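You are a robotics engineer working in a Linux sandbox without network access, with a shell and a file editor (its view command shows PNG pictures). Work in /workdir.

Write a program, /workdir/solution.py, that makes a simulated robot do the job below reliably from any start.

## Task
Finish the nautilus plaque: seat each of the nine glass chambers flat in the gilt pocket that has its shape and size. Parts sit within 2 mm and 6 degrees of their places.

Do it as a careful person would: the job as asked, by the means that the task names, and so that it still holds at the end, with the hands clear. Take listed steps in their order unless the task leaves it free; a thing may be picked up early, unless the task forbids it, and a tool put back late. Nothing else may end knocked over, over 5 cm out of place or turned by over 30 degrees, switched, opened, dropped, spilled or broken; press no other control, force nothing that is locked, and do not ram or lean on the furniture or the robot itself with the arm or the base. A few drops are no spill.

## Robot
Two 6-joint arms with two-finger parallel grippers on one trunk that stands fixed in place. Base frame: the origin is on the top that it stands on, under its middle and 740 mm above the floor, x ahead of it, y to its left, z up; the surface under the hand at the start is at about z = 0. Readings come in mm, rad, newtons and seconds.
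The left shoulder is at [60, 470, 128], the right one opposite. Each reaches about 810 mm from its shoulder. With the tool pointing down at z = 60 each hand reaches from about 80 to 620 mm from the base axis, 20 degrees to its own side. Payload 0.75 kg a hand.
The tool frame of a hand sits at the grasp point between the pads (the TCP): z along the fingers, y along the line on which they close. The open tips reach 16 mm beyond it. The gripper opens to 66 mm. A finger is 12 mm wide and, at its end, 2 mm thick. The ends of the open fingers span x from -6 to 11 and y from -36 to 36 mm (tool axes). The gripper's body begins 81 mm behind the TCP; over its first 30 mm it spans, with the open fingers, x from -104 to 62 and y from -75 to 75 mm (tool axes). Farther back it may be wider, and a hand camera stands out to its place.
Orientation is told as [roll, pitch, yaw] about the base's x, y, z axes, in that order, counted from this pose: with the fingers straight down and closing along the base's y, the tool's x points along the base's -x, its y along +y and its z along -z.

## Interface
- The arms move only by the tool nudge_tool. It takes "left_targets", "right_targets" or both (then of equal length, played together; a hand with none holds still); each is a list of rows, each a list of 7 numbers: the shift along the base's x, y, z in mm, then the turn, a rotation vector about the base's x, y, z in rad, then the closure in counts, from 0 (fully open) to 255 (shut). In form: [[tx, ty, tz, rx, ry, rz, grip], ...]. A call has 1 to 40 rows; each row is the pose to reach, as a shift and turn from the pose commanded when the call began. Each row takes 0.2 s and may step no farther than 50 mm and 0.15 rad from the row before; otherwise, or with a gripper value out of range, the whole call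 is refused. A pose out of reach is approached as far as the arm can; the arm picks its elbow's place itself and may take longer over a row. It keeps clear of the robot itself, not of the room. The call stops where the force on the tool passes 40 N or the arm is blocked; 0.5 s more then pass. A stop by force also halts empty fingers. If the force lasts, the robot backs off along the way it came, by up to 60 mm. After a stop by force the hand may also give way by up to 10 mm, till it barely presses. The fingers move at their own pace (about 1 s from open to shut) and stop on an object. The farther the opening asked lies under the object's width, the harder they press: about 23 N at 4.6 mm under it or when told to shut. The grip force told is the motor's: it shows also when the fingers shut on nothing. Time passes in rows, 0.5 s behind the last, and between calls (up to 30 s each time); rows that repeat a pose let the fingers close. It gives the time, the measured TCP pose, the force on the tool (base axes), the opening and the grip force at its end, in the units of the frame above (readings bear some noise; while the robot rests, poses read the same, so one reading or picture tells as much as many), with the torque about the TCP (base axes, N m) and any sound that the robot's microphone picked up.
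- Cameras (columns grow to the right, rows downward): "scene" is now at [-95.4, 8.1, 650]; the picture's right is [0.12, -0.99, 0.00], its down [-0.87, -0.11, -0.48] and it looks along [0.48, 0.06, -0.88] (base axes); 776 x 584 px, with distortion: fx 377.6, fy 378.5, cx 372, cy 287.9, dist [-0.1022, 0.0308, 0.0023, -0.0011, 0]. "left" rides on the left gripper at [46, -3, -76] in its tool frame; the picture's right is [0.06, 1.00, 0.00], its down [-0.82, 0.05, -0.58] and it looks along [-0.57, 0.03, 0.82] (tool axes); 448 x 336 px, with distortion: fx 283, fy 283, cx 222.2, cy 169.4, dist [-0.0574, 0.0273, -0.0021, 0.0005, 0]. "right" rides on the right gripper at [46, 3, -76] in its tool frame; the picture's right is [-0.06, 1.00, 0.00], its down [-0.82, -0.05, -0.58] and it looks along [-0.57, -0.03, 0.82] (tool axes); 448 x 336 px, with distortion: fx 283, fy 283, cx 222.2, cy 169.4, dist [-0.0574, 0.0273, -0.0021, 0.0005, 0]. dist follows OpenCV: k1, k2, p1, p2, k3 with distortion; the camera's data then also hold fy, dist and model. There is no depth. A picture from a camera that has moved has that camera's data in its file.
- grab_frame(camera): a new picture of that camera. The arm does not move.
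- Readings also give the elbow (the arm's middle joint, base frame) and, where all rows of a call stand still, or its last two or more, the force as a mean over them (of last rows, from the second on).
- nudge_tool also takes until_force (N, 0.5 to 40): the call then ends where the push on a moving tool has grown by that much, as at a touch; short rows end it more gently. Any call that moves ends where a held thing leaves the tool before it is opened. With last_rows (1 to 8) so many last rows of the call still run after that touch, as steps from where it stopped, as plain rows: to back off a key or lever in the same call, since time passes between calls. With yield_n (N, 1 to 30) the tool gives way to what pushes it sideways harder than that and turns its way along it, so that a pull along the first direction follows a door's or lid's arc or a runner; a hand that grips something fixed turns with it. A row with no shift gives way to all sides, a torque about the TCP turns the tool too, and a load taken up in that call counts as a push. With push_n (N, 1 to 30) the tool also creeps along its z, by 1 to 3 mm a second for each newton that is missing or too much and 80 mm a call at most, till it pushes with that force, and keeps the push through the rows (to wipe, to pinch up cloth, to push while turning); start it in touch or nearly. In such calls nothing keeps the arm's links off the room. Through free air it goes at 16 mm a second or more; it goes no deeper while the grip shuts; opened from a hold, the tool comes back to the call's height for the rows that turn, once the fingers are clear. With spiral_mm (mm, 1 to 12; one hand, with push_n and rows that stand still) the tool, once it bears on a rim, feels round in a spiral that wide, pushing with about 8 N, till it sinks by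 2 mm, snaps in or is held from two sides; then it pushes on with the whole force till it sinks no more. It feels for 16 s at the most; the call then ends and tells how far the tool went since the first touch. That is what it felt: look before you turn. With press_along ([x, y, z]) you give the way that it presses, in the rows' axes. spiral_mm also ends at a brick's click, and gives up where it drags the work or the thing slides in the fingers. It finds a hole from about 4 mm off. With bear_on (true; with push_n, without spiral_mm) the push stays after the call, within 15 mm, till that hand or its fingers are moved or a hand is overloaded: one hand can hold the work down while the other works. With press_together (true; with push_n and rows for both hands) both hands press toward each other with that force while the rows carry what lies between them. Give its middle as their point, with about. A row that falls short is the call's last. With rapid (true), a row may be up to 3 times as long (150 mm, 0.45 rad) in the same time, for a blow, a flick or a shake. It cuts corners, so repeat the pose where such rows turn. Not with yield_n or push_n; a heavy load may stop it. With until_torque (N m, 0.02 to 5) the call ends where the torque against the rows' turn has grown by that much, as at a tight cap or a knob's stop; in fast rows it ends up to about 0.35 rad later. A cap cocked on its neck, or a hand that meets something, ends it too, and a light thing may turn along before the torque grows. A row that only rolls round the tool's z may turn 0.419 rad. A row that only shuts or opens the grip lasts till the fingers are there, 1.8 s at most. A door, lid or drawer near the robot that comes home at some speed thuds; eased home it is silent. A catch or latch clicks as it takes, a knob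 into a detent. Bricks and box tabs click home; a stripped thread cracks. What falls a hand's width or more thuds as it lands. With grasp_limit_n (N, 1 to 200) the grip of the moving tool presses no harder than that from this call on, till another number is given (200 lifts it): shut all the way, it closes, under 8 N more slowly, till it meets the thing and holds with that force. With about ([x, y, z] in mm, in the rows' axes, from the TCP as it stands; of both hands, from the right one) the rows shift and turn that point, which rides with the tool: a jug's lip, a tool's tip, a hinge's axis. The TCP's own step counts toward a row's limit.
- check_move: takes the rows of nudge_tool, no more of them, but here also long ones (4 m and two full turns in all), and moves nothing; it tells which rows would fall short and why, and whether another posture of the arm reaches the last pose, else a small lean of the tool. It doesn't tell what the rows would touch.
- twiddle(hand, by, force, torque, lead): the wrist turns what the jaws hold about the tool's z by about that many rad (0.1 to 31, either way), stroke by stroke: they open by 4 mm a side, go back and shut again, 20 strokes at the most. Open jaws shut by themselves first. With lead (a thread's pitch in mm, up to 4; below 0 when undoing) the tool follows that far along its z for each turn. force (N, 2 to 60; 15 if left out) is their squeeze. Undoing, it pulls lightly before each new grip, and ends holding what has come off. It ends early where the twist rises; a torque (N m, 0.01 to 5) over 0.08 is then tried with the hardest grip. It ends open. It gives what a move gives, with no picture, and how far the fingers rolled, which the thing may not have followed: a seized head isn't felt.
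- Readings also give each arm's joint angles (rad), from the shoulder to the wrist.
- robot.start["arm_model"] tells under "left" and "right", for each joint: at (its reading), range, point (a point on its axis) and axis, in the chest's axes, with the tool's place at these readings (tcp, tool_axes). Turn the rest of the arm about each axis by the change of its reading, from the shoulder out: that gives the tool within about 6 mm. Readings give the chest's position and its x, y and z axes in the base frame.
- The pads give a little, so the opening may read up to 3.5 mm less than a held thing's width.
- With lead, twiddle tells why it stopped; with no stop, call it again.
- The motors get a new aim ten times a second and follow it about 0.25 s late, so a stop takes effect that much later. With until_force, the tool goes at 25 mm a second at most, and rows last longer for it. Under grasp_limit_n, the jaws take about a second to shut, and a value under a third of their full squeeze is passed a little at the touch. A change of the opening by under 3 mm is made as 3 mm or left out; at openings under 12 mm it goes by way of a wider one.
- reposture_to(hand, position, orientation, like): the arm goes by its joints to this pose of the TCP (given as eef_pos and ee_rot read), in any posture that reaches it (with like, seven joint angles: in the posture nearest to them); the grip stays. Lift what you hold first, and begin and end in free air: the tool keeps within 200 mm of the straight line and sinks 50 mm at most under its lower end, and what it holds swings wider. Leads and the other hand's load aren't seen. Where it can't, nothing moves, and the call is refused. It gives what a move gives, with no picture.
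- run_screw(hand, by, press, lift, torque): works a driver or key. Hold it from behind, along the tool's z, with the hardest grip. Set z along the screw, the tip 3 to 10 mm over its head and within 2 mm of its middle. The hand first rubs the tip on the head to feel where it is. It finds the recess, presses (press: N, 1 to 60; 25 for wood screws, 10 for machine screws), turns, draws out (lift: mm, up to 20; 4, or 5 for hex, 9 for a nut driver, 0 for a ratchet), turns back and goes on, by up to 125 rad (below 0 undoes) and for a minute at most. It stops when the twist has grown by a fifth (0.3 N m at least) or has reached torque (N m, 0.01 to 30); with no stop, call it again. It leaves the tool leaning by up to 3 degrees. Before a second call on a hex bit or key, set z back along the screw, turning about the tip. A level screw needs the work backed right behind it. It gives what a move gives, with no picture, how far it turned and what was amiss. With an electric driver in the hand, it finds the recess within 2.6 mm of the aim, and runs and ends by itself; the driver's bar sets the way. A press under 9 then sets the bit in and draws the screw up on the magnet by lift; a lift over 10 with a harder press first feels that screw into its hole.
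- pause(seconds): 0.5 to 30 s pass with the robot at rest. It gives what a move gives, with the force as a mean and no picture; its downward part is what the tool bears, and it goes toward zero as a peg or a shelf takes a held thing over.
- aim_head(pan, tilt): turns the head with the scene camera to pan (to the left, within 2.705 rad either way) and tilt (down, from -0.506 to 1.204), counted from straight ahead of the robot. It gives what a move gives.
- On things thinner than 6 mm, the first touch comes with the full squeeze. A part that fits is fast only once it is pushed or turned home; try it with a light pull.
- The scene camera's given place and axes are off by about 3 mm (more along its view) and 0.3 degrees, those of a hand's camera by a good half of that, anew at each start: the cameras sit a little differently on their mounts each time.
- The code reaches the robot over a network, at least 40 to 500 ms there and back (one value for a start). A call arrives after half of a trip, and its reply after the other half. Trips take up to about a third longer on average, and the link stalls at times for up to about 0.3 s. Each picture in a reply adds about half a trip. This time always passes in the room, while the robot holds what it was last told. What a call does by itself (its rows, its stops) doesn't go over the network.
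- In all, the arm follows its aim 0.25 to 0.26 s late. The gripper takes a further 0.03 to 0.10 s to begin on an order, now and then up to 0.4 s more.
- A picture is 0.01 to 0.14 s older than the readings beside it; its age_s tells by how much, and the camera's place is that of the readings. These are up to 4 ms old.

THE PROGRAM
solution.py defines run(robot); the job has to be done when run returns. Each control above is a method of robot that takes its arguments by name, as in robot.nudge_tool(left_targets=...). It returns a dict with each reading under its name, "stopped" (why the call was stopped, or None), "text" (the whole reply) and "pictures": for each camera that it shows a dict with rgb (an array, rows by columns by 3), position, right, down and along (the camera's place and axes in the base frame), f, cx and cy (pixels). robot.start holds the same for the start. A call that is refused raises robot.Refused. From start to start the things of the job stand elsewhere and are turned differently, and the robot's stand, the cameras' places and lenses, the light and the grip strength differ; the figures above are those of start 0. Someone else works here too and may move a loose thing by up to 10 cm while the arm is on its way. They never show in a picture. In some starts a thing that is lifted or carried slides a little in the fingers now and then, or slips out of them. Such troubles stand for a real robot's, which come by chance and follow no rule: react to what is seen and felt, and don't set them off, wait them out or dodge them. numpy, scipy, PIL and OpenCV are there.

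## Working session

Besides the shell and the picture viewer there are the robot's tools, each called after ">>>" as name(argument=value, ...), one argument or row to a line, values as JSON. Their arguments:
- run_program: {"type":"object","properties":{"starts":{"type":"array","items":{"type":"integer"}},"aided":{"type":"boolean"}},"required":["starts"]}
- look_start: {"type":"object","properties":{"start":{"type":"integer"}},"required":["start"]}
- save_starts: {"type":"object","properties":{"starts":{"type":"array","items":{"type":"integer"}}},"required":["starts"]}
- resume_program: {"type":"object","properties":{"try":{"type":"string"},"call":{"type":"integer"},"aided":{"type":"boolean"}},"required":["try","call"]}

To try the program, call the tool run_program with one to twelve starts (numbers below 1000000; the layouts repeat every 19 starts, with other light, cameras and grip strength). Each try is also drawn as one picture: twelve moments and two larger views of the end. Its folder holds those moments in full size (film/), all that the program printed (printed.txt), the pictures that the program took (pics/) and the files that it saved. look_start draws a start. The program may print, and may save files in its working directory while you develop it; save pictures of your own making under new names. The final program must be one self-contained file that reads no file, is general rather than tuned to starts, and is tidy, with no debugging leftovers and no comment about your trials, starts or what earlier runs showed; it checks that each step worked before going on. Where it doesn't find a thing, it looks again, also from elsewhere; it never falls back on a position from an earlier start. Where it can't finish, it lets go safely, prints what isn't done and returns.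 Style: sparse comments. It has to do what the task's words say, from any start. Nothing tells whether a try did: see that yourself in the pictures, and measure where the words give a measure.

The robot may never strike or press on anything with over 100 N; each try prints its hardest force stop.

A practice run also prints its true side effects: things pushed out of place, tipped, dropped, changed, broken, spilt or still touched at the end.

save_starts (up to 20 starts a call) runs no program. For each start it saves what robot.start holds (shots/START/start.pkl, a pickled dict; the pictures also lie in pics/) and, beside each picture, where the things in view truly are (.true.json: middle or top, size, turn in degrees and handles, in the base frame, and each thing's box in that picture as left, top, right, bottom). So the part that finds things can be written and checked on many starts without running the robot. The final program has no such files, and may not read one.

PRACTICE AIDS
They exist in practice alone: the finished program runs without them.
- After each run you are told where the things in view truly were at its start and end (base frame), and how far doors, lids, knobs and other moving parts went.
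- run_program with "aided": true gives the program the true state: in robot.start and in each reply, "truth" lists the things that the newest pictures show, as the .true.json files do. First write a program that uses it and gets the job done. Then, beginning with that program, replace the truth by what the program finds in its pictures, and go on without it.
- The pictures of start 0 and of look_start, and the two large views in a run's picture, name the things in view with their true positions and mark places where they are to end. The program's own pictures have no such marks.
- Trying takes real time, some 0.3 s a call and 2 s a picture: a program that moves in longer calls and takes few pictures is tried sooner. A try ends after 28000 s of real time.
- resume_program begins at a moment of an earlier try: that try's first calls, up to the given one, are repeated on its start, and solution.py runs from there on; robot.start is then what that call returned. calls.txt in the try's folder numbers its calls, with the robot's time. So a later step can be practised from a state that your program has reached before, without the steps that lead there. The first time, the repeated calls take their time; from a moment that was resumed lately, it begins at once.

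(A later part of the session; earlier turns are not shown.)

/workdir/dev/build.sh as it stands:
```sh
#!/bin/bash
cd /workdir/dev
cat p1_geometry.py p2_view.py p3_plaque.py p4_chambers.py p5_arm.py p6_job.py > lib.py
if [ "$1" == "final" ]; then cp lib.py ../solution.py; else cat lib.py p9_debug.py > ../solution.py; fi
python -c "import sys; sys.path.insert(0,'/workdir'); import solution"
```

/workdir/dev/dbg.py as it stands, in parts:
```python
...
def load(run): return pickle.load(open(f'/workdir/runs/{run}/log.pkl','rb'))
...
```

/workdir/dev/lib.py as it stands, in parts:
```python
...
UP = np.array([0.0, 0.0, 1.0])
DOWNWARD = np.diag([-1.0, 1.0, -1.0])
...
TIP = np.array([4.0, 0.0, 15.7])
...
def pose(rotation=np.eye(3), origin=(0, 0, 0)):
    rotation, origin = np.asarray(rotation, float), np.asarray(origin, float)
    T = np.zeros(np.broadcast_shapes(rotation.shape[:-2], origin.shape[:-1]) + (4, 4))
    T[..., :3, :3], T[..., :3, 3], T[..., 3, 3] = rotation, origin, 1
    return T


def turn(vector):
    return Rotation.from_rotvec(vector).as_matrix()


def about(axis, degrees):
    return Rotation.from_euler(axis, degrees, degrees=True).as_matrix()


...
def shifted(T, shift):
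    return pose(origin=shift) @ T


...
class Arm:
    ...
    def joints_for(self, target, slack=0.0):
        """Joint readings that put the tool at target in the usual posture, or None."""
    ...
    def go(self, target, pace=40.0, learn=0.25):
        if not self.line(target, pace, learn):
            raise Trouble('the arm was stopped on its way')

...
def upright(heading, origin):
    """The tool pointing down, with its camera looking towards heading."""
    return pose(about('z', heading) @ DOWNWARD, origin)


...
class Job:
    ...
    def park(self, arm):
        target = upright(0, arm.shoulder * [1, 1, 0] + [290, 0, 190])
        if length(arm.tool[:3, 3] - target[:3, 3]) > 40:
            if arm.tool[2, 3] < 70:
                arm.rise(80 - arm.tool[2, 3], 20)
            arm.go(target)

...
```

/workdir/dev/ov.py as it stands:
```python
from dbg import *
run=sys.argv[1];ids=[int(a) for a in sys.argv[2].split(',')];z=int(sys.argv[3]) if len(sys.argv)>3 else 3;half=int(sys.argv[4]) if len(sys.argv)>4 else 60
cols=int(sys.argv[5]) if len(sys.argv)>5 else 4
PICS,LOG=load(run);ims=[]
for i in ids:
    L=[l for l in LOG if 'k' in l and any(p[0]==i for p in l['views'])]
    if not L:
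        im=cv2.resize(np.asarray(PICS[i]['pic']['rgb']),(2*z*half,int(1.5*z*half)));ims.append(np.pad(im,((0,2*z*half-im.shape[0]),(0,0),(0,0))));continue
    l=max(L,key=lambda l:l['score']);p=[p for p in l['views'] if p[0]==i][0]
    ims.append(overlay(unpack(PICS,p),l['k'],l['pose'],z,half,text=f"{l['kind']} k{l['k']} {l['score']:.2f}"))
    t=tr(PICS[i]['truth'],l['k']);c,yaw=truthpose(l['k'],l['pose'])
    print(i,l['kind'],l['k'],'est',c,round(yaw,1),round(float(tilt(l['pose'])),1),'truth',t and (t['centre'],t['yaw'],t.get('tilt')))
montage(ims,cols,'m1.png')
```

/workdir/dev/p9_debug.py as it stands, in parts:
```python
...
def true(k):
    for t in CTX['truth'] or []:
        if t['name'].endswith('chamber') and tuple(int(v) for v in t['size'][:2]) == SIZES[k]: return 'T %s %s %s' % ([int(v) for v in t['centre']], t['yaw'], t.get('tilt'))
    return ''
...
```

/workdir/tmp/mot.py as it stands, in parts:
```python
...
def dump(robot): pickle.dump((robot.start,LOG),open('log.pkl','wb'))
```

```bash
cd /workdir/runs; grep -v "line True\|plaque pic\|survey" 015_start19/trace.txt | cut -c1-210 | head -120
```

```text
[8 19s]  cal left 0.1 [ 1.08  0.16  0.03 -2.32 -0.62 -3.84] [-1.72 -1.92 -0.03]
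[11 25s]  cal left 0.4 [ 0.82  0.22 -0.06 -2.24 -0.65 -4.11] [-3.24 -2.18  0.01]
[15 36s]  cal left 0.8 [ 0.68  0.27 -0.12 -2.24 -0.5  -4.22] [-4.11 -2.98  0.05]
[18 42s]  cal left 0.7 [ 0.68  0.22  0.02 -2.23 -0.6  -4.17] [-4.04 -3.12  0.27]
[22 56s]  cal right 0.1 [ 0.6   0.14  0.15 -0.92 -0.69 -1.29] [-2.43 -1.46 -0.06]
[25 62s]  cal right 0.5 [ 0.48  0.22  0.06 -1.06 -0.48 -1.46] [-3.67 -0.66 -0.02]
[29 74s]  cal right 0.5 [ 0.45  0.36 -0.18 -1.01 -0.34 -1.49] [-3.65 -1.19 -0.02]
[32 80s]  cal right 0.6 [ 0.3   0.46 -0.36 -1.03 -0.23 -1.65] [-5.08 -0.95 -0.06]
[39 100s]  identify pics [9, 10] [0, 1, 2, 3] [0.67, 0.67] (0, array([172.5 , 157.1 ,  15.57]), 0.0, 'low', 7.6)
[41 100s]  grip left 0 [ 1. -0.  0.] 23.9 12
[44 106s]   recheck pic 11 [0.69] [ 0.23 -0.24 -0.5   0.02 -0.02  0.25] tip [ 0.67 -0.43 32.14] T [178, 152, 16] -155.0 0
[46 109s]    settled [-0.2   0.21  0.13  0.06  0.11 -0.24]
[48 111s]   recheck pic 12 [0.81] [-0.32 -0.07  0.48  0.08 -0.03 -0.13] tip [-0.48 -0.77 -0.52] T [178, 152, 16] -155.0 0
[49 113s]   shut 23.1
[51 115s]   in_hand pic 13 [0.66, 0.68] at [ 0.28  0.04 -2.28] pitch -0.4 vs seat [-84.08 201.75  16.82   0.74   0.12 -64.7 ] 23.1 T [179, 153, 45] -155.0 0
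[51 115s] PICK 
[56 121s]   in_hand pic 14 [0.2, 0.81] at [ 3.74  0.11 -0.96] pitch 1.2 vs seat [-5.12 -0.13 30.47 -0.22 -1.58  0.12] 23.1 T [262, -43, 59] -90.0 1
[57 123s]    settled [-0.02 -0.23  0.14  0.16  0.06  0.  ]
[59 125s]   in_hand pic 15 [0.8, 0.8] at [ 3.97  0.06 -1.36] pitch 0.9 vs seat [-0.49 -0.18  7.77  0.01  0.48 -0.06] 23.1 T [267, -42, 36] -91.0 1
[59 125s]    trimmed [-0.1  -0.26 -1.69  0.05  0.39 -0.01]
[61 127s]   in_hand pic 16 [0.73, 0.75] at [ 3.92  0.1  -1.3 ] pitch 0.9 vs seat [-0.04  0.52 -0.69  0.03  0.59  0.07] 23.1 T [267, -42, 28] -90.0 1
[63 131s] INSERT True
[70 144s]  seated? 0 [17, 18] [0.76, 0.62] [ 0.32  0.23 -0.64  1.33  2.53 -0.52] T [267, -42, 28] -90.0 0
[70 144s] INSPECT [0]
[70 144s] =========== done with 0 True
[77 163s]  identify pics [19, 20] [1, 2, 3] [0.77, 0.76] (1, array([ 255.32, -237.58,   15.59]), 0.0, 'low', 7.6)
[79 163s]  grip right 1 [-1.  0.  0.] 26.2 12
[82 172s]   recheck pic 21 [0.84] [ 0.16 -0.35 -0.66 -0.   -0.05  0.33] tip [-0.01 -0.4  33.12] T [255, -231, 16] 27.0 0
[84 175s]    settled [-0.69 -0.31 -0.15 -0.36  0.08  0.04]
[86 177s]   recheck pic 22 [0.85] [-0.44  0.08  0.32 -0.01 -0.    0.13] tip [ 0.05  0.4  -0.43] T [255, -231, 16] 27.0 0
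[87 179s]   shut 25.2
[89 181s]   in_hand pic 23 [0.77, 0.83] at [ 0.14  0.05 -0.8 ] pitch 1.1 vs seat [ -26.66 -198.37   15.12   -1.47   -0.24  116.61] 25.2 T [256, -231, 44] 27.0 3
[89 181s] PICK 
[95 195s]   in_hand pic 24 [0.55, 0.62] at [ 0.54 -0.05 -1.46] pitch 1.6 vs seat [ 0.31 -0.46 32.38 -0.27  0.28  0.48] 25.2 T [292, -38, 61] -90.0 1
[96 197s]    settled [-0.35  0.41 -0.36 -0.18  0.01  0.  ]
[98 199s]   in_hand pic 25 [0.61, 0.74] at [-0.53 -0.19 -1.55] pitch 12.9 vs seat [-1.48 -0.89  9.04 -5.43 10.11 -1.12] 25.2 T [290, -38, 37] -90.0 1
[101 203s]    trimmed [-0.12 -0.45 -0.41 -5.74 10.32  0.07]
[102 203s]   in_hand pic 26 [0.64, 0.63] at [-0.26 -0.1  -1.87] pitch 12.7 vs seat [-2.27 -1.72  8.32 -5.66 10.32  0.24] 25.2 T [289, -39, 36] -89.0 1
[107 207s]   in_hand pic 27 [0.61, 0.62] at [-0.98  0.01 -0.61] pitch 12.9 vs seat [-0.28 -0.3  31.47 -0.14  0.07 -0.16] 25.2 T [292, -38, 62] -89.0 10
[108 209s]    settled [-0.28  0.38  0.36  0.45 -0.18 -0.3 ]
[110 211s]   in_hand pic 28 [0.69, 0.71] at [-0.95 -0.12 -0.93] pitch 13.0 vs seat [-0.31  0.39  9.44 -0.08  0.04  0.34] 25.2 T [292, -37, 40] -89.0 10
[111 212s]    trimmed [ 0.17  0.01  0.02  0.14 -0.1   0.01]
[114 216s]   in_hand pic 29 [0.79, 0.73] at [-1.35  0.08 -0.22] pitch 12.9 vs seat [-0.19 -0.7   0.78 -0.07 -0.27  0.37] 25.2 T [293, -38, 32] -89.0 11
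[116 220s] INSERT True
[124 239s]  seated? 1 [30, 31] [0.85, 0.75] [ 0.05  0.04 -1.02  0.8  -0.32 -0.2 ] T [292, -37, 28] -90.0 0
[124 239s] INSPECT [0, 1]
[124 239s] =========== done with 1 True
[131 256s]  identify pics [32, 33] [2, 3] [0.82, 0.81] (2, array([240.15, 200.05,  15.53]), 0.0, 'low', 7.5)
[133 256s]  grip left 2 [-1.  0.  0.] 28.7 12
[137 268s] recheck TROUBLE it is no longer where it was
[137 268s] pick TROUBLE it is no longer where it was
[141 274s]  examine failed 2 [240.15 200.05  15.53]
[150 294s]  identify pics [37, 38] [2, 3] [0.04, 0.8, 0.78] (2, array([270.54, 249.91,  15.15]), 0.0, 'low', 7.2)
[152 294s]  grip left 2 [-1.  0.  0.] 28.7 12
[156 306s]   recheck pic 39 [0.74] [ 0.27 -0.13 -0.07 -0.   -0.01 -0.21] tip [ 1.07  0.79 32.14] T [277, 251, 16] -162.0 0
[158 309s]    settled [-0.6  -0.06 -0.19  0.11  0.48  0.11]
[160 311s]   recheck pic 40 [0.79] [ 0.19  0.07  0.78  0.06  0.   -0.09] tip [ 0.59 -0.29 -0.44] T [277, 251, 16] -162.0 0
[161 313s]   shut 27.9
[163 314s]   in_hand pic 41 [0.67, 0.67] at [ 0.96 -0.14 -1.25] pitch -0.4 vs seat [-30.1  270.19  16.57   0.26  -0.19 -72.79] 27.9 T [277, 251, 45] -162.0 0
[163 314s] PICK 
[168 323s]   in_hand pic 42 [0.79, 0.79] at [ 0.77  0.02 -0.78] pitch -0.2 vs seat [-0.62  0.63 30.24 -0.24 -0.15 -0.1 ] 27.9 T [305, -14, 59] -90.0 0
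[169 324s]    settled [-0.07  0.15 -0.45  0.03  0.02 -0.19]
[171 326s]   in_hand pic 43 [0.74, 0.74] at [ 1.23  0.04 -1.6 ] pitch -0.2 vs seat [ 0.37  0.7  10.74  0.26  0.09 -0.62] 27.9 T [306, -14, 39] -90.0 0
[174 330s]    trimmed [-0.21  0.42 -3.46 -0.03  0.33 -0.04]
[177 334s]   in_hand pic 44 [0.79, 0.8] at [ 1.26 -0.09 -1.8 ] pitch -0.5 vs seat [ 0.   -0.04 -0.21 -0.04 -0.22 -0.59] 27.9 T [306, -15, 28] -90.0 1
[179 338s] INSERT True
[186 346s]  seated? 2 [45, 46] [0.84, 0.75] [ 0.25 -0.15 -0.21 -1.73  1.93 -0.37] T [306, -15, 28] -90.0 0
[186 346s] INSPECT [0, 1, 2]
[186 346s] =========== done with 2 True
[193 365s]  identify pics [47, 48] [3, 4, 5] [0.82, 0.81] (3, array([ 184.52, -227.8 ,   15.52]), 0.0, 'low', 7.5)
[195 365s]  grip right 3 [-1.  0.  0.] 31.4 12
[198 371s]   recheck pic 49 [0.76] [-0.27 -1.    0.42  0.01 -0.03 -0.15] tip [-0.    0.19 30.73] T [181, -234, 16] 43.0 0
[200 374s]    settled [ 0.39 -0.77 -0.55 -0.09  0.12 -0.06]
[202 376s]   recheck pic 50 [0.73] [-0.39  0.18  0.24  0.   -0.04  0.4 ] tip [-0.2   0.31 -1.05] T [181, -234, 16] 43.0 0
[203 378s]   shut 30.6
[205 380s]   in_hand pic 51 [0.65, 0.72] at [-0.58  0.08 -0.93] pitch 0.5 vs seat [-121.19 -237.69   16.79   -0.07   -0.53  133.26] 30.6 T [180, -233, 45] 43.0 0
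[205 380s] PICK 
[210 390s]   in_hand pic 52 [0.75, 0.8] at [-0.4   0.03 -1.44] pitch 0.2 vs seat [-1.6  -0.17 31.36  0.39 -0.12  0.52] 30.6 T [305, 20, 60] -89.0 1
[211 392s]    settled [ 0.31 -0.49  0.93  0.19 -0.09  0.08]
[213 393s]   in_hand pic 53 [0.74, 0.77] at [-0.3   0.03 -1.75] pitch 0.0 vs seat [-0.38  0.15  9.65  0.48 -0.06 -0.28] 30.6 T [307, 19, 38] -90.0 1
[213 393s]    trimmed [-0.27 -0.16  0.28  0.43  0.12 -0.26]
[215 396s]   in_hand pic 54 [0.75, 0.76] at [-0.47 -0.16 -1.52] pitch -0.2 vs seat [-0.55 -0.08 -0.89  0.61  0.32 -1.17] 30.6 T [307, 20, 28] -90.0 1
[217 400s] INSERT True
[224 412s]  seated? 3 [55, 56] [0.77, 0.62] [-0.22 -0.57 -1.1   0.63 -3.35 -0.52] T [306, 19, 28] -90.0 0
[224 412s] INSPECT [0, 1, 2, 3]
[224 412s] =========== done with 3 True
[231 430s]  identify pics [57, 58] [4, 5] [0.87, 0.87] (4, array([178.37, 300.33,  15.62]), 0.0, 'low', 7.6)
[233 430s]  grip left 4 [-1.  0.  0.] 34.3 12
[236 439s]   recheck pic 59 [0.93] [ 0.52 -0.01  0.75 -0.07  0.01 -0.05] tip [-0.16 -0.61 32.61] T [186, 302, 16] -177.0 0
[238 442s]    settled [ 0.08  0.26  0.24 -0.08 -0.12 -0.27]
[240 444s]   recheck pic 60 [0.88] [-0.16 -0.04 -0.16 -0.01  0.08 -0.02] tip [-0.23 -0.36  0.5 ] T [186, 302, 16] -177.0 0
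[241 446s]   shut 33.3
[243 448s]   in_hand pic 61 [0.8, 0.81] at [-0.13  0.11 -0.17] pitch 0.0 vs seat [-110.75  263.95   18.2     0.12   -0.21  -87.26] 33.3 T [185, 303, 47] -177.0 0
[243 448s] PICK 
[246 450s]   stopped nudge_tool stopped in row 4 (left hand): the held thing left the tool; the commanded pose is now the measured one None
[246 450s] line TROUBLE it slipped out of the fingers
[246 450s] insert TROUBLE it slipped out of the fingers
[254 462s]  identify pics [62, 63] [4, 5] [0.8, 0.79] (4, array([166.33, 289.82,  16.3 ]), 0.0, 'low', 8.3)
[256 462s]  grip left 4 [-1.  0.  0.] 34.3 12
[259 470s]   recheck pic 64 [0.91] [ 0.81 -0.05  0.29 -0.07  0.01 -0.16] tip [-0.26 -0.7  31.61] T [174, 292, 16] -173.0 0
[261 473s]    settled [ 0.21  0.27  0.11  0.28 -0.03 -0.16]
[263 475s]   recheck pic 65 [0.87] [-0.14  0.33 -0.48 -0.02  0.05  0.03] tip [-0.36  0.13 -0.1 ] T [174, 292, 16] -173.0 0
[264 477s]   shut 33.3
[266 479s]   in_hand pic 66 [0.82, 0.83] at [-0.17  0.16 -0.18] pitch -0.5 vs seat [-121.1   252.53   16.93    0.42    0.52  -82.8 ] 33.3 T [174, 292, 46] -173.0 0
[266 479s] PICK 
[271 486s]   in_hand pic 67 [0.72, 0.72] at [ 0.04  0.18 -0.32] pitch -0.1 vs seat [-1.19  0.52 31.1  -0.09 -0.49  0.16] 33.3 T [290, 43, 60] -90.0 1
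[272 488s]    settled [ 0.05 -0.72  0.87 -0.2  -0.27 -0.14]
[274 490s]   in_hand pic 68 [0.72, 0.74] at [ 0.11  0.14 -0.42] pitch -0.1 vs seat [-0.49  0.36  8.76  0.08  0.41 -0.38] 33.3 T [291, 43, 37] -90.0 0
[277 494s]    trimmed [-0.08  0.55 -3.6   0.4  -0.07  0.06]
[280 497s]   in_hand pic 69 [0.68, 0.74] at [-0.45  0.17  0.24] pitch -0.6 vs seat [ 0.18 -0.07 -1.11 -0.1   0.78 -0.66] 33.3 T [291, 43, 28] -90.0 0
[282 501s] INSERT True
[289 513s]  seated? 4 [70, 71] [0.66, 0.61] [ 0.16  0.64  0.    0.    0.01 -0.15] T [291, 43, 28] -90.0 0
[289 513s] INSPECT [0, 1, 2, 3, 4]
[289 513s] =========== done with 4 True
[296 530s]  identify pics [72, 73] [5, 6, 7] [0.72, 0.69] (5, array([ 296.2 , -307.78,   15.31]), 0.0, 'low', 7.3)
[298 530s]  grip right 5 [-1.  0.  0.] 37.4 12
[301 537s]   recheck pic 74 [0.5] [-1.89  0.31 -0.49 -0.02  0.04 -1.73] tip [-1.5  -0.76 32.46] T [310, -310, 16] 72.0 0
[303 541s]    settled [-0.66 -0.38 -1.61 -0.06  0.06  0.26]
[305 543s]   recheck pic 75 [0.57] [-1.47 -0.39 -4.31  0.06  0.08  1.21] tip [-1.16 -1.19  4.84] T [310, -310, 16] 72.0 0
[307 544s]   recheck pic 76 [0.63] [ 0.18 -0.12 -0.06  0.15 -0.06  0.11] tip [ 0.43 -0.08 -1.22] T [310, -310, 16] 72.0 0
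```

```bash
cd /workdir/runs; grep -v "line True\|plaque pic\|survey\|settled\|PICK\|shut" 015_start19/trace.txt | cut -c1-200 | sed -n '103,160p'; echo; grep -v "line True\|plaque pic\|survey\|settled\|PICK\|shut" 015_start21/trace.txt | grep -A8 "done with 3" | cut -c1-250 | head -20
```

```text
[339 595s] recheck TROUBLE it is no longer where it was
[339 595s] pick TROUBLE it is no longer where it was
[346 605s]  identify pics [83, 84] [5, 6, 7] [0.43, 0.75, 0.76] (5, array([ 101.65, -127.21,    8.63]), 0.0, 'low', 0.6)
[348 605s]  grip right 5 [-1.  0.  0.] 37.4 12
[351 610s] recheck TROUBLE it is no longer where it was
[351 610s] pick TROUBLE it is no longer where it was
[358 621s]  identify pics [86, 87] [5, 6, 7] [0.39, 0.74, 0.74] (5, array([ 101.65, -126.8 ,    8.36]), 0.0, 'low', 0.4)
[360 621s]  grip right 5 [-1.  0.  0.] 37.4 12
[363 626s] recheck TROUBLE it is no longer where it was
[363 626s] pick TROUBLE it is no longer where it was
[370 636s]  identify pics [89, 90] [5, 6, 7] [0.42, 0.74, 0.73] (5, array([ 101.51, -127.02,    8.21]), 0.0, 'low', 0.2)
[372 636s]  grip right 5 [-1.  0.  0.] 37.4 12
[375 642s] recheck TROUBLE it is no longer where it was
[375 642s] pick TROUBLE it is no longer where it was
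[382 652s]  identify pics [92, 93] [5, 6, 7] [0.44, 0.75, 0.75] (5, array([ 101.49, -127.11,    8.62]), 0.0, 'low', 0.6)
[384 652s]  grip right 5 [-1.  0.  0.] 37.4 12
[387 658s] recheck TROUBLE it is no longer where it was
[387 658s] pick TROUBLE it is no longer where it was
[394 668s]  identify pics [95, 96] [5, 6, 7] [0.42, 0.74, 0.74] (5, array([ 101.38, -127.06,    8.48]), 0.0, 'low', 0.5)
[396 668s]  grip right 5 [-1.  0.  0.] 37.4 12
[399 674s] recheck TROUBLE it is no longer where it was
[399 674s] pick TROUBLE it is no longer where it was
[406 684s]  identify pics [98, 99] [5, 6, 7] [0.4, 0.74, 0.73] (5, array([ 101.51, -127.12,    8.61]), 0.0, 'low', 0.6)
[408 684s]  grip right 5 [-1.  0.  0.] 37.4 12
[411 690s] recheck TROUBLE it is no longer where it was
[411 690s] pick TROUBLE it is no longer where it was
[412 691s] =========== done with 5 False
[420 709s]  identify pics [101, 102] [5, 6, 7] [0.42, 0.81, 0.79] (6, array([315.34, 178.51,  15.14]), 0.0, 'low', 7.1)
[422 709s]  grip left 6 [-1.  0.  0.] 40.8 12
[426 722s]   recheck pic 103 [0.45] [-1.66  0.52 -0.71 -0.04  0.03 -1.84] tip [-1.82 -1.3  33.05] T [324, 173, 16] 36.0 0
[430 727s]   recheck pic 104 [0.56] [-1.53 -1.33 -3.65  0.13 -0.01  1.57] tip [-0.03 -2.42  3.71] T [324, 173, 16] 36.0 0
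[432 728s]   recheck pic 105 [0.59] [ 0.31  0.32  0.11  0.15 -0.04  0.23] tip [0.31 0.79 0.27] T [324, 173, 16] 36.0 0
[435 732s]   in_hand pic 106 [0.63, 0.7] at [0.48 1.71 0.74] pitch 0.3 vs seat [ 89.83 134.79  11.43   0.89  -0.95 126.92] 39.9 T [323, 170, 45] 38.0 0
[441 747s]   in_hand pic 107 [0.76, 0.76] at [ 3.96  0.17 -4.59] pitch 0.2 vs seat [-3.3  -1.01 36.29 -0.28 -0.09  1.83] 39.9 T [212, 40, 65] -88.0 0
[441 747s]  does not fit seat
[441 747s] INSERT False
[451 763s] SET_DOWN 
[459 775s]  identify pics [109, 110] [5, 6, 7] [0.75, 0.74] (6, array([ 88.4 , 109.61,   7.72]), 0.0, 'low', -0.3)
[461 775s]  grip left 6 [-1.  0.  0.] 40.8 12
[464 780s]   recheck pic 111 [0.76] [-0.22  0.51  0.49 -0.04 -0.09  0.26] tip [ 0.85  0.23 33.05] T [95, 119, 8] 154.0 0
[468 785s]   recheck pic 112 [0.8] [0.09 0.21 0.09 0.05 0.09 0.05] tip [-0.43 -0.45  0.82] T [95, 119, 8] 154.0 0
[471 788s]   in_hand pic 113 [0.66, 0.67] at [-0.62  0.18  0.74] pitch -0.2 vs seat [-133.81   69.21    8.56    0.1     0.3  -116.4 ] 39.9 T [94, 119, 37] 154.0 0
[476 796s]   in_hand pic 114 [0.77, 0.77] at [-0.6   0.19  0.7 ] pitch -0.2 vs seat [-0.26  0.04 31.61 -0.38 -0.22 -0.37] 39.9 T [216, 42, 60] -90.0 0
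[479 800s]   in_hand pic 115 [0.8, 0.8] at [-0.66  0.16  0.8 ] pitch -0.3 vs seat [ 0.34  0.49  9.29  0.    0.24 -0.07] 39.9 T [216, 42, 38] -90.0 0
[482 804s]    trimmed [-0.02  0.67 -1.41  0.03  0.37  0.06]
[484 806s]   in_hand pic 116 [0.68, 0.71] at [-0.67  0.14  0.8 ] pitch -0.2 vs seat [ 0.1   0.28  0.19  0.12  0.22 -0.15] 39.9 T [216, 42, 29] -90.0 0
[486 810s] INSERT True
[493 825s]  seated? 6 [117, 118] [0.79, 0.61] [ 0.09  0.16 -1.26 -1.37 -0.53  0.41] T [216, 42, 28] -90.0 0
[493 825s] INSPECT [0, 1, 2, 3, 4, 6]
[493 825s] =========== done with 6 True
[500 844s]  identify pics [119, 120] [7, 8] [0.69, 0.68] (7, array([ 202.01, -339.36,   16.19]), 0.0, 'low', 8.2)
[502 844s]  grip right 7 [-1.  0.  0.] 44.4 12
[505 852s]   recheck pic 121 [0.83] [ 0.01 -0.38  0.03 -0.01 -0.02 -0.24] tip [-0.65  0.03 32.2 ] T [197, -337, 16] 179.0 0
[509 857s]   recheck pic 122 [0.85] [-0.18  0.16  0.08 -0.01 -0.   -0.04] tip [1.57 0.18 0.15] T [197, -337, 16] 179.0 0
[511 861s]   stopped nudge_tool stopped in row 6 (right hand): the held thing left the tool; the commanded pose is now the measured one None
[511 861s] line TROUBLE it slipped out of the fingers
[511 861s] pick TROUBLE it slipped out of the fingers
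[520 874s]  identify pics [123, 124] [7, 8] [0.7, 0.68] (7, array([ 203.54, -339.38,   16.15]), 0.0, 'low', 8.1)

[216 422s] =========== done with 3 True
[218 428s]   check left hand would fall short: row 2 (row 2: the arm would meet the robot's body; short by 6.0 mm and 0.035 rad; no clear posture reaches the last pose from here; 
[222 436s]   check left hand would fall short: row 4 (row 4: the arm would meet the robot's body; short by 7.0 mm and 0.192 rad; no clear posture reaches the last pose from here; 
[226 447s]  identify pics [54, 55] [4, 5] [0.82, 0.82] (4, array([146.64, 331.57,  14.38]), 0.0, 'low', 6.4)
[228 447s]   check left hand would fall short: row 5, 6 (row 5: the arm would meet the robot's body; short by 5.0 mm and 0.262 rad; no clear posture reaches the last pose from her
[230 447s]   check left hand would fall short: row 5, 6 (row 5: the arm would meet the robot's body; short by 5.0 mm and 0.262 rad; no clear posture reaches the last pose from her
[232 447s]   check left hand would fall short: row 1 (row 1: the arm would meet the robot's body; short by 21.0 mm and 0.052 rad; no clear posture reaches the last pose from here;
[234 447s]   check left hand would fall short: row 5, 6 (row 5: the arm would meet the robot's body; short by 5.0 mm and 0.262 rad; no clear posture reaches the last pose from her
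[236 447s]   check left hand would fall short: row 1 (row 1: the arm would meet the robot's body; short by 21.0 mm and 0.052 rad; no clear posture reaches the last pose from here;
```

```bash
cd /workdir/dev; python ov.py 015_start19 23,24,25,28,74,75,76,77 2 95 4
```

```text
23 in_hand 1 est [ 252.72 -231.94   43.36] 26.4 3.2 truth ([256.0, -231.0, 44.0], 27.0, 3)
24 in_hand 1 est [289.21 -39.04  60.69] -89.9 3.9 truth ([292.0, -38.0, 61.0], -90.0, 1)
25 in_hand 1 est [286.85 -39.57  36.37] -91.7 11.5 truth ([290.0, -38.0, 37.0], -90.0, 1)
28 in_hand 1 est [288.44 -37.87  38.38] -89.4 1.1 truth ([292.0, -37.0, 40.0], -89.0, 10)
74 recheck 5 est [ 305.28 -311.21   14.81] 70.5 0.0 truth ([310.0, -310.0, 16.0], 72.0, 0)
75 recheck 5 est [ 303.88 -311.37   10.48] 71.7 0.1 truth ([310.0, -310.0, 16.0], 72.0, 0)
76 recheck 5 est [ 304.07 -311.47   10.42] 71.8 0.2 truth ([310.0, -310.0, 16.0], 72.0, 0)
77 in_hand 5 est [ 305.55 -312.03   40.27] 71.5 8.4 truth ([311.0, -310.0, 46.0], 73.0, 0)
```

View /workdir/dev/m1.png

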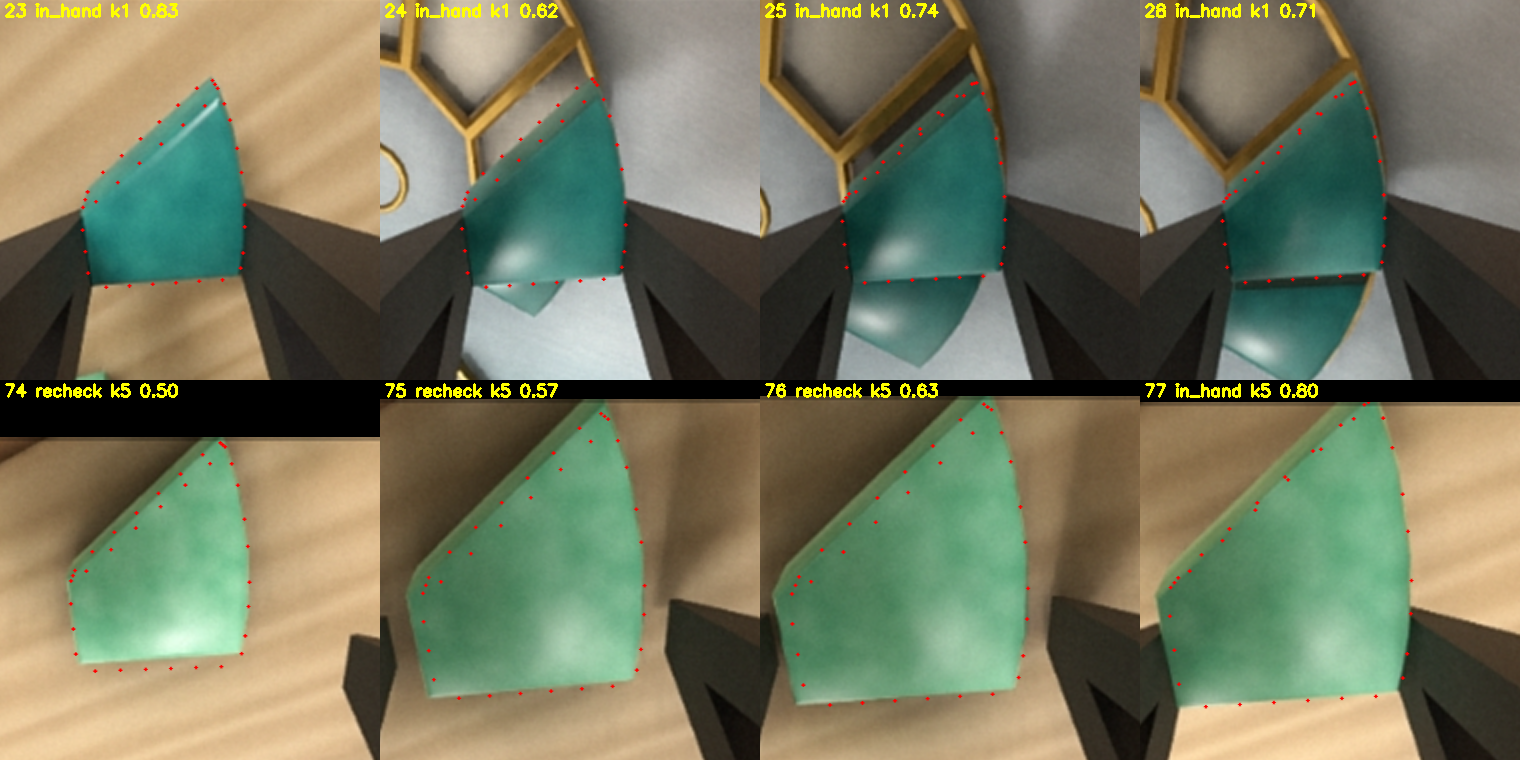

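```bash
cd /workdir/runs; grep -v "line True\|plaque pic\|survey\|settled\|PICK\|shut" 015_start21/trace.txt | grep -v "check\b\|cannot be gr" | cut -c1-190 | grep "seated?\|INSERT\|TROUBLE\|stopped\|SET_D" | head -40; grep "check" 015_start21/trace.txt | grep -v recheck| cut -d']' -f2- | sort | uniq -c | sort -rn | head; python - <<'EOF'
import json,glob
rows=[]
for f in sorted(glob.glob('/workdir/shots/*/**/*scene*.true.json',recursive=True)):
    T=json.load(open(f));T=T if isinstance(T,list) else T.get('things',T)
    s=f.split('/')[3]
    for t in T:
        if t['name'].endswith('chamber'):
            c=t['centre'];r=((c[0]-60)**2+(abs(c[1])-470)**2)**.5
            if r<215: rows.append((round(r),int(s)%19,tuple(c),t['yaw'],t.get('tilt'),tuple(t['size'][:2])))
for r in sorted(set(rows)): print(r)
EOF
```

```text
[67 145s] INSERT True
[74 160s]  seated? 0 [17, 18] [0.84, 0.66] [ 0.68 -0.27 -1.31 -0.63 -1.31 -0.27] T [268, -42, 28] -90.0 0
[105 216s] INSERT True
[113 235s]  seated? 1 [27, 28] [0.82, 0.68] [-0.32  0.43 -1.19  2.07 -0.42 -0.23] T [292, -37, 28] -90.0 0
[156 322s] INSERT True
[163 332s]  seated? 2 [39, 40] [0.82, 0.73] [ 0.15 -0.23 -0.5  -1.09  1.   -0.69] T [306, -15, 28] -90.0 0
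[209 408s] INSERT True
[216 422s]  seated? 3 [52, 53] [0.77, 0.65] [ 0.25  0.04 -1.21  0.88 -1.1  -0.24] T [307, 20, 28] -90.0 0
[477 752s] INSERT True
[484 763s]  seated? 5 [84, 85] [0.64, 0.54] [ 0.15  0.24 -1.09  1.66 -0.2  -0.26] T [249, 51, 28] -90.0 0
[518 818s] INSERT True
[525 834s]  seated? 6 [94, 95] [0.76, 0.65] [ 0.15  0.03 -1.01 -1.55 -0.46  0.5 ] T [216, 41, 28] -90.0 0
[560 901s] INSERT True
[567 912s]  seated? 7 [105, 106] [0.84, 0.78] [-0.12 -0.23 -0.08  0.01  0.01 -0.11] T [198, 3, 28] -90.0 0
[611 976s] INSERT False
[621 991s] SET_DOWN 
[666 1047s] INSERT False
[677 1063s] SET_DOWN 
[722 1119s] INSERT False
[732 1134s] SET_DOWN 
[777 1190s] INSERT False
[787 1204s] SET_DOWN 
[832 1260s] INSERT False
[842 1275s] SET_DOWN 
[887 1332s] INSERT False
[897 1347s] SET_DOWN 
[944 1405s] INSERT False
[955 1422s] SET_DOWN 
[990 1472s] INSERT True
[1008 1508s]  seated? 8 [218, 219] [0.63, 0.53] [-0.5   1.1  -0.47  2.06  1.84  0.85] T [199, -45, 28] -90.0 0
[1016 1532s]  seated? 0 [220, 221] [0.73, 0.59] [ 0.79 -0.01 -1.7   0.58 -3.38 -1.02] T [268, -42, 28] -90.0 0
[1016 1532s]  seated? 1 [220, 221] [0.75, 0.64] [-0.44  0.59 -1.14  1.25 -0.52 -0.32] T [292, -37, 28] -90.0 0
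[1016 1532s]  seated? 2 [220, 221] [0.84, 0.73] [-0.02 -0.24 -0.97  1.77 -1.03 -0.06] T [306, -15, 28] -90.0 0
[1023 1551s]  seated? 3 [222, 223] [0.78, 0.7] [ 0.35  0.5  -0.51 -1.59 -1.26  0.54] T [307, 20, 28] -90.0 0
[1023 1551s]  seated? 5 [222, 223] [0.77, 0.56] [ 0.01  0.13 -1.06 -0.6  -1.06 -0.49] T [249, 51, 28] -90.0 0
[1029 1564s]  seated? 8 [224, 225] [0.8, 0.74] [-0.74  0.99 -0.05 -0.    0.01  0.35] T [199, -45, 28] -90.0 0
[1029 1564s]  seated? 6 [224, 225] [0.82, 0.7] [ 0.22  0.51 -0.93 -1.23 -0.63  0.32] T [216, 41, 28] -90.0 0
[1029 1564s]  seated? 7 [224, 225] [0.85, 0.77] [-0.31  0.48 -0.79 -0.53 -0.74 -0.02] T [198, 3, 28] -90.0 0
[1213 1787s]  seated? 0 [242, 243] [0.72, 0.62] [ 0.98 -0.12 -1.56  0.76 -2.88 -1.16] T [268, -42, 28] -90.0 0
[1213 1787s]  seated? 1 [242, 243] [0.78, 0.62] [-0.18  0.5  -1.19  1.2  -0.07 -0.2 ] T [292, -37, 28] -90.0 0
     36    check left hand would fall short: row 1 (row 1: the arm would meet the robot's body; short by 22.0 mm and 0.052 rad; no clear posture reaches the last pose from here;
     27    check left hand would fall short: row 4, 5 (row 4: the arm would meet the robot's body; short by 3.0 mm and 0.157 rad; no clear posture reaches the last pose from her
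     20    check left hand would fall short: row 4 (row 4: the arm would meet the robot's body; short by 6.0 mm and 0.175 rad; no clear posture reaches the last pose from here; 
     18    check left hand would fall short: row 5, 6 (row 5: the arm would meet the robot's body; short by 5.0 mm and 0.279 rad; no clear posture reaches the last pose from her
     18    check left hand would fall short: row 5, 6 (row 5: the arm would meet the robot's body; short by 5.0 mm and 0.262 rad; no clear posture reaches the last pose from her
     12    check left hand would fall short: row 1 (row 1: the arm would meet the robot's body; short by 21.0 mm and 0.035 rad; no clear posture reaches the last pose from here;
      9    check left hand would fall short: row 4 (row 4: the arm would meet the robot's body; short by 8.0 mm and 0.227 rad; no clear posture reaches the last pose from here; 
      6    check left hand would fall short: row 4 (row 4: the arm would meet the robot's body; short by 7.0 mm and 0.209 rad; no clear posture reaches the last pose from here; 
      6    check left hand would fall short: row 1 (row 1: the arm would meet the robot's body; short by 23.0 mm and 0.052 rad; no clear posture reaches the last pose from here;
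      6    check left hand would fall short: row 1 (row 1: the arm would meet the robot's body; short by 21.0 mm and 0.052 rad; no clear posture reaches the last pose from here;
(144, 17, (170.0, -377.0, 16.0), 153.0, 0, (50.0, 52.0))
(148, 8, (168.0, 369.0, 13.0), -171.0, 21, (32.0, 36.0))
(151, 11, (162.0, -358.0, 16.0), 64.0, 0, (50.0, 52.0))
(152, 16, (139.0, -340.0, 16.0), 31.0, 0, (38.0, 43.0))
(161, 11, (150.0, 336.0, 14.0), -31.0, 14, (48.0, 34.0))
(162, 2, (170.0, -351.0, 15.0), -19.0, 23, (38.0, 43.0))
(163, 6, (152.0, -335.0, 15.0), -175.0, 16, (50.0, 52.0))
(163, 14, (165.0, 345.0, 16.0), 39.0, 0, (48.0, 34.0))
(164, 5, (192.0, -373.0, 16.0), -8.0, 17, (50.0, 52.0))
(167, 14, (201.0, -380.0, 14.0), -79.0, 13, (50.0, 52.0))
(168, 3, (161.0, 336.0, 16.0), 50.0, 0, (48.0, 34.0))
(172, 18, (153.0, 325.0, 16.0), -60.0, 0, (48.0, 34.0))
(176, 2, (156.0, 323.0, 16.0), 134.0, 0, (48.0, 34.0))
(177, 9, (201.0, 363.0, 16.0), 119.0, 0, (48.0, 34.0))
(177, 18, (212.0, -380.0, 14.0), 161.0, 13, (50.0, 52.0))
(178, 10, (198.0, -357.0, 16.0), -104.0, 0, (50.0, 52.0))
(183, 5, (152.0, 312.0, 14.0), -136.0, 20, (48.0, 34.0))
(184, 3, (208.0, -360.0, 16.0), -80.0, 0, (50.0, 52.0))
(189, 1, (197.0, -340.0, 16.0), -60.0, 0, (50.0, 52.0))
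(190, 7, (183.0, 325.0, 16.0), 54.0, 0, (48.0, 34.0))
(191, 0, (197.0, -337.0, 16.0), 179.0, 0, (50.0, 52.0))
(192, 7, (175.0, -316.0, 16.0), -38.0, 0, (38.0, 43.0))
(195, 15, (163.0, -305.0, 16.0), -13.0, 0, (41.0, 33.0))
(198, 13, (203.0, 333.0, 16.0), -105.0, 0, (48.0, 34.0))
(203, 15, (224.0, 350.0, 16.0), 106.0, 0, (48.0, 34.0))
(203, 18, (94.0, 270.0, 8.0), 94.0, 0, (26.0, 27.0))
(204, 4, (203.0, 325.0, 16.0), -60.0, 0, (48.0, 34.0))
(207, 16, (218.0, -337.0, 16.0), -121.0, 0, (50.0, 52.0))
(209, 12, (148.0, -280.0, 11.0), -59.0, 33, (41.0, 33.0))
(210, 0, (186.0, 302.0, 16.0), -177.0, 0, (48.0, 34.0))
(214, 1, (213.0, 321.0, 16.0), 17.0, 0, (32.0, 36.0))
```

```bash
cd /workdir/dev; cat > x_near.py <<'EOF'

import pickle
def run(robot):
    job=Job(robot);arm=job.arms[0];R={}
    for a in job.arms: job.park(a)
    for b in (-55,-35):
        out=about('z',b)[:,0]
        arm.go(upright(b,arm.shoulder*[1,1,0]+out*290+UP*90))
        for r in (140,155,170,185,200):
            for lean in (-15,0,15,30):
                for h in range(-150,151,30):
                    if b==-35 and (lean not in (0,15) or r not in (140,170)): continue
                    tip=arm.shoulder*[1,1,0]+out*r+UP*17
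                    T=pose(turn(np.cross(UP,out)*np.radians(lean))@about('z',b+h)@DOWNWARD,tip)@pose(origin=-TIP)
                    g=arm.joints_for(T,1.0)
                    if g is None: R[b,r,lean,h]=(None,'none');continue
                    mid=arm.joints_for(shifted(T,out*(290-r)+UP*50),1.0)
                    path=list(np.linspace(arm.joints,mid,int(abs(mid-arm.joints).max()/.7)+2)[1:])+[g]
                    rep=robot.check_move(left_targets=arm.rows(path))
                    R[b,r,lean,h]=(g,rep['text'] if any('fall short' in k for k in rep) else '')
    pickle.dump(R,open('near.pkl','wb'))
EOF
cat lib.py x_near.py > ../solution.py
```

```text
(no output)
```

>>> run_program(
  starts=[21],
  aided=true,
)

```text
start 21: the program ran to its end; ended at 82 s after 269 calls; force stops 0; side effects: none; picture: runs/016_start21/film.png
truly, at the start (base frame, mm): teal glass chamber middle [254.0, 162.0, 16.0], turned -127.0 degrees; teal glass chamber middle [322.0, -301.0, 16.0], turned 174.0 degrees; teal glass chamber middle [206.0, 257.0, 16.0], turned 39.0 degrees; blue glass chamber middle [219.0, -161.0, 16.0], turned -81.0 degrees; blue glass chamber middle [156.0, 323.0, 16.0], turned 134.0 degrees; green glass chamber middle [170.0, -351.0, 15.0], turned -19.0 degrees; green glass chamber middle [327.0, 190.0, 16.0], turned -98.0 degrees; white glass chamber middle [165.0, -271.0, 15.0], turned -152.0 degrees; brown glass chamber middle [329.0, 275.0, 16.0], turned 20.0 degrees; nautilus plaque middle [248.0, -5.0, 13.0], turned -90.0 degrees; left glass chamber board middle [248.0, 245.0, 4.0], turned -90.0 degrees; right glass chamber board middle [258.0, -247.0, 4.0], turned -87.0 degrees
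truly, at the end (base frame, mm): teal glass chamber middle [254.0, 162.0, 16.0], turned -127.0 degrees; teal glass chamber middle [322.0, -301.0, 16.0], turned 174.0 degrees; teal glass chamber middle [206.0, 257.0, 16.0], turned 39.0 degrees; blue glass chamber middle [219.0, -161.0, 16.0], turned -81.0 degrees; blue glass chamber middle [156.0, 323.0, 16.0], turned 134.0 degrees; green glass chamber middle [170.0, -351.0, 15.0], turned -19.0 degrees; green glass chamber middle [327.0, 190.0, 16.0], turned -98.0 degrees; white glass chamber middle [165.0, -271.0, 15.0], turned -152.0 degrees; brown glass chamber middle [329.0, 275.0, 16.0], turned 20.0 degrees; left glass chamber board middle [248.0, 245.0, 4.0], turned -90.0 degrees; right glass chamber board middle [258.0, -247.0, 4.0], turned -87.0 degrees; nautilus plaque middle [248.0, -5.0, 13.0], turned -90.0 degrees
```

```bash
cd /workdir/dev; ./build.sh; python - <<'EOF'
import pickle,re,numpy as np
R=pickle.load(open('../runs/016_start21/near.pkl','rb'))
keys=sorted({k[:3] for k in R},key=lambda k:(k[0],k[2],k[1]))
print('h:',list(range(-150,151,30)))
for k in keys:
    row=[]
    for h in range(-150,151,30):
        g,t=R[k+(h,)]
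        m=re.search(r'short by ([\d.]+) mm',t)
        row.append(' ok ' if t=='' else ' -- ' if t=='none' else ('%3dB' if 'body' in t else '%3dx')%float(m.group(1)))
    print(k,''.join(row),np.round(R[k+(0,)][0],2))
print({re.sub(r'[\d.]+','N',t)[:420] for g,t in R.values()})
EOF
```

```text
h: [-150, -120, -90, -60, -30, 0, 30, 60, 90, 120, 150]
(-55, 140, -15)  46B 58B 52B 52B 21B 12B 39B 56B 51B 57B 44B [ 0.96 -0.77  2.9   0.    0.75 -0.  ]
(-55, 155, -15)  32B 45B 38B 36B  6B  3B 24B 41B 38B 44B 32B [ 0.96 -0.68  2.86  0.    0.7  -0.  ]
(-55, 170, -15)  16B 30B 23B 20B ok  ok   8B 26B 23B 27B 16B [ 0.96 -0.6   2.83  0.    0.65 -0.  ]
(-55, 185, -15)   4B 13B 10B  5B ok  ok  ok  10B  9B 11B ok  [ 0.96 -0.52  2.78  0.    0.62 -0.  ]
(-55, 200, -15)  ok  ok  ok  ok  ok  ok  ok  ok  ok  ok  ok  [ 0.96 -0.45  2.74  0.    0.59 -0.  ]
(-55, 140, 0)  26B 40B 35B 31B  4B ok  21B 36B 35B 37B 11B [ 0.96 -0.49  2.74 -0.    0.89 -0.  ]
(-55, 155, 0)  12B 26B 20B 18B ok  ok   8B 23B 20B 23B ok  [ 0.96 -0.43  2.7  -0.    0.87 -0.  ]
(-55, 170, 0)  ok  11B  4B  4B ok  ok  ok   8B  4B  8B ok  [ 0.96 -0.37  2.65 -0.    0.86 -0.  ]
(-55, 185, 0)  ok  ok  ok  ok  ok  ok  ok  ok  ok  ok  ok  [ 0.96 -0.31  2.61 -0.    0.84 -0.  ]
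(-55, 200, 0)  ok  ok  ok  ok  ok  ok  ok  ok  ok  ok  ok  [ 0.96 -0.26  2.56 -0.    0.84 -0.  ]
(-55, 140, 15)   9B 21B 18B 10B ok  ok  ok  17B 18B 17B ok  [ 0.96 -0.25  2.59 -0.    1.06 -0.  ]
(-55, 155, 15)  ok   8B ok  ok  ok  ok  ok  ok  ok  ok  ok  [ 0.96 -0.19  2.54 -0.    1.06 -0.  ]
(-55, 170, 15)  ok  ok  ok  ok  ok  ok  ok  ok  ok  ok  ok  [ 0.96 -0.15  2.49 -0.    1.06 -0.  ]
(-55, 185, 15)  ok  ok  ok  ok  ok  ok  ok  ok  ok  ok  ok  [ 0.96 -0.1   2.44 -0.    1.06 -0.  ]
(-55, 200, 15)  ok  ok  ok  ok  ok  ok  ok  ok  ok  ok  ok  [ 0.96 -0.06  2.39 -0.    1.07 -0.  ]
(-55, 140, 30)  ok   6B  6B ok  ok  ok  ok   5B  6B ok  ok  [ 0.96 -0.01  2.44 -0.    1.24 -0.  ]
(-55, 155, 30)  ok  ok  ok  ok  ok  ok  ok  ok  ok  ok  ok  [ 0.96  0.03  2.39 -0.    1.25 -0.  ]
(-55, 170, 30)  ok  ok  ok  ok  ok  ok  ok  ok  ok  ok  ok  [ 0.96  0.07  2.34 -0.    1.26 -0.  ]
(-55, 185, 30)  ok  ok  ok  ok  ok  ok  ok  ok  ok  ok  ok  [ 0.96  0.11  2.28 -0.    1.28 -0.  ]
(-55, 200, 30)  ok  ok  ok  ok  ok  ok  ok  ok  ok  ok  ok  [ 0.96  0.14  2.23 -0.    1.3  -0.  ]
(-35, 140, 0)  23B 42B 36B 37B 16B ok  16B 37B 36B 42B 23B [ 0.61 -0.49  2.74 -0.    0.89 -0.  ]
(-35, 170, 0)  ok  14B  7B 11B ok  ok  ok  11B  5B 14B ok  [ 0.61 -0.37  2.65 -0.    0.86 -0.  ]
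(-35, 140, 15)   5B 25B 20B 18B ok  ok  ok  18B 20B 25B  5B [ 0.61 -0.25  2.59 -0.    1.06 -0.  ]
(-35, 170, 15)  ok  ok  ok  ok  ok  ok  ok  ok  ok  ok  ok  [ 0.61 -0.15  2.49 -0.    1.06 -0.  ]
{'', "left hand would fall short: row N (row N: the arm would meet the robot's body; short by N mm and N rad; no clear posture reaches the last pose from here; it does with the tool turned by [N, -N, -N] rad about the base axes)", "left hand would fall short: row N (row N: the arm would meet the robot's body; short by N mm and N rad; no clear posture reaches the last pose from here; it does with the tool turned by [N, N, N] rad about the base axes)", "left hand would fall short: row N (row N: the arm would meet the robot's body; short by N mm and N rad; no clear posture reaches the last pose from here; it does with the tool turned by [-N, N, N] rad about the base axes)", "left hand would fall short: row N (row N: the arm would meet the robot's body; short by N mm and N rad; no clear posture reaches the last pose from here; it does with the tool turned by [N, N, -N] rad about the base axes)", "left hand would fall short: row N (row N: the arm would meet the robot's body; short by N mm and N rad; no clear posture reaches the last pose from here; it does with the tool turned by [N, -N, N] rad about the base axes)", "left hand would fall short: row N (row N: the arm would meet the robot's body; short by N mm and N rad; no clear posture reaches the last pose from here; it does with the tool turned by [-N, N, -N] rad about the base axes)", "left hand would fall short: row N (row N: the arm would meet the robot's body; short by N mm and N rad; no clear posture reaches the last pose from here)"}
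```

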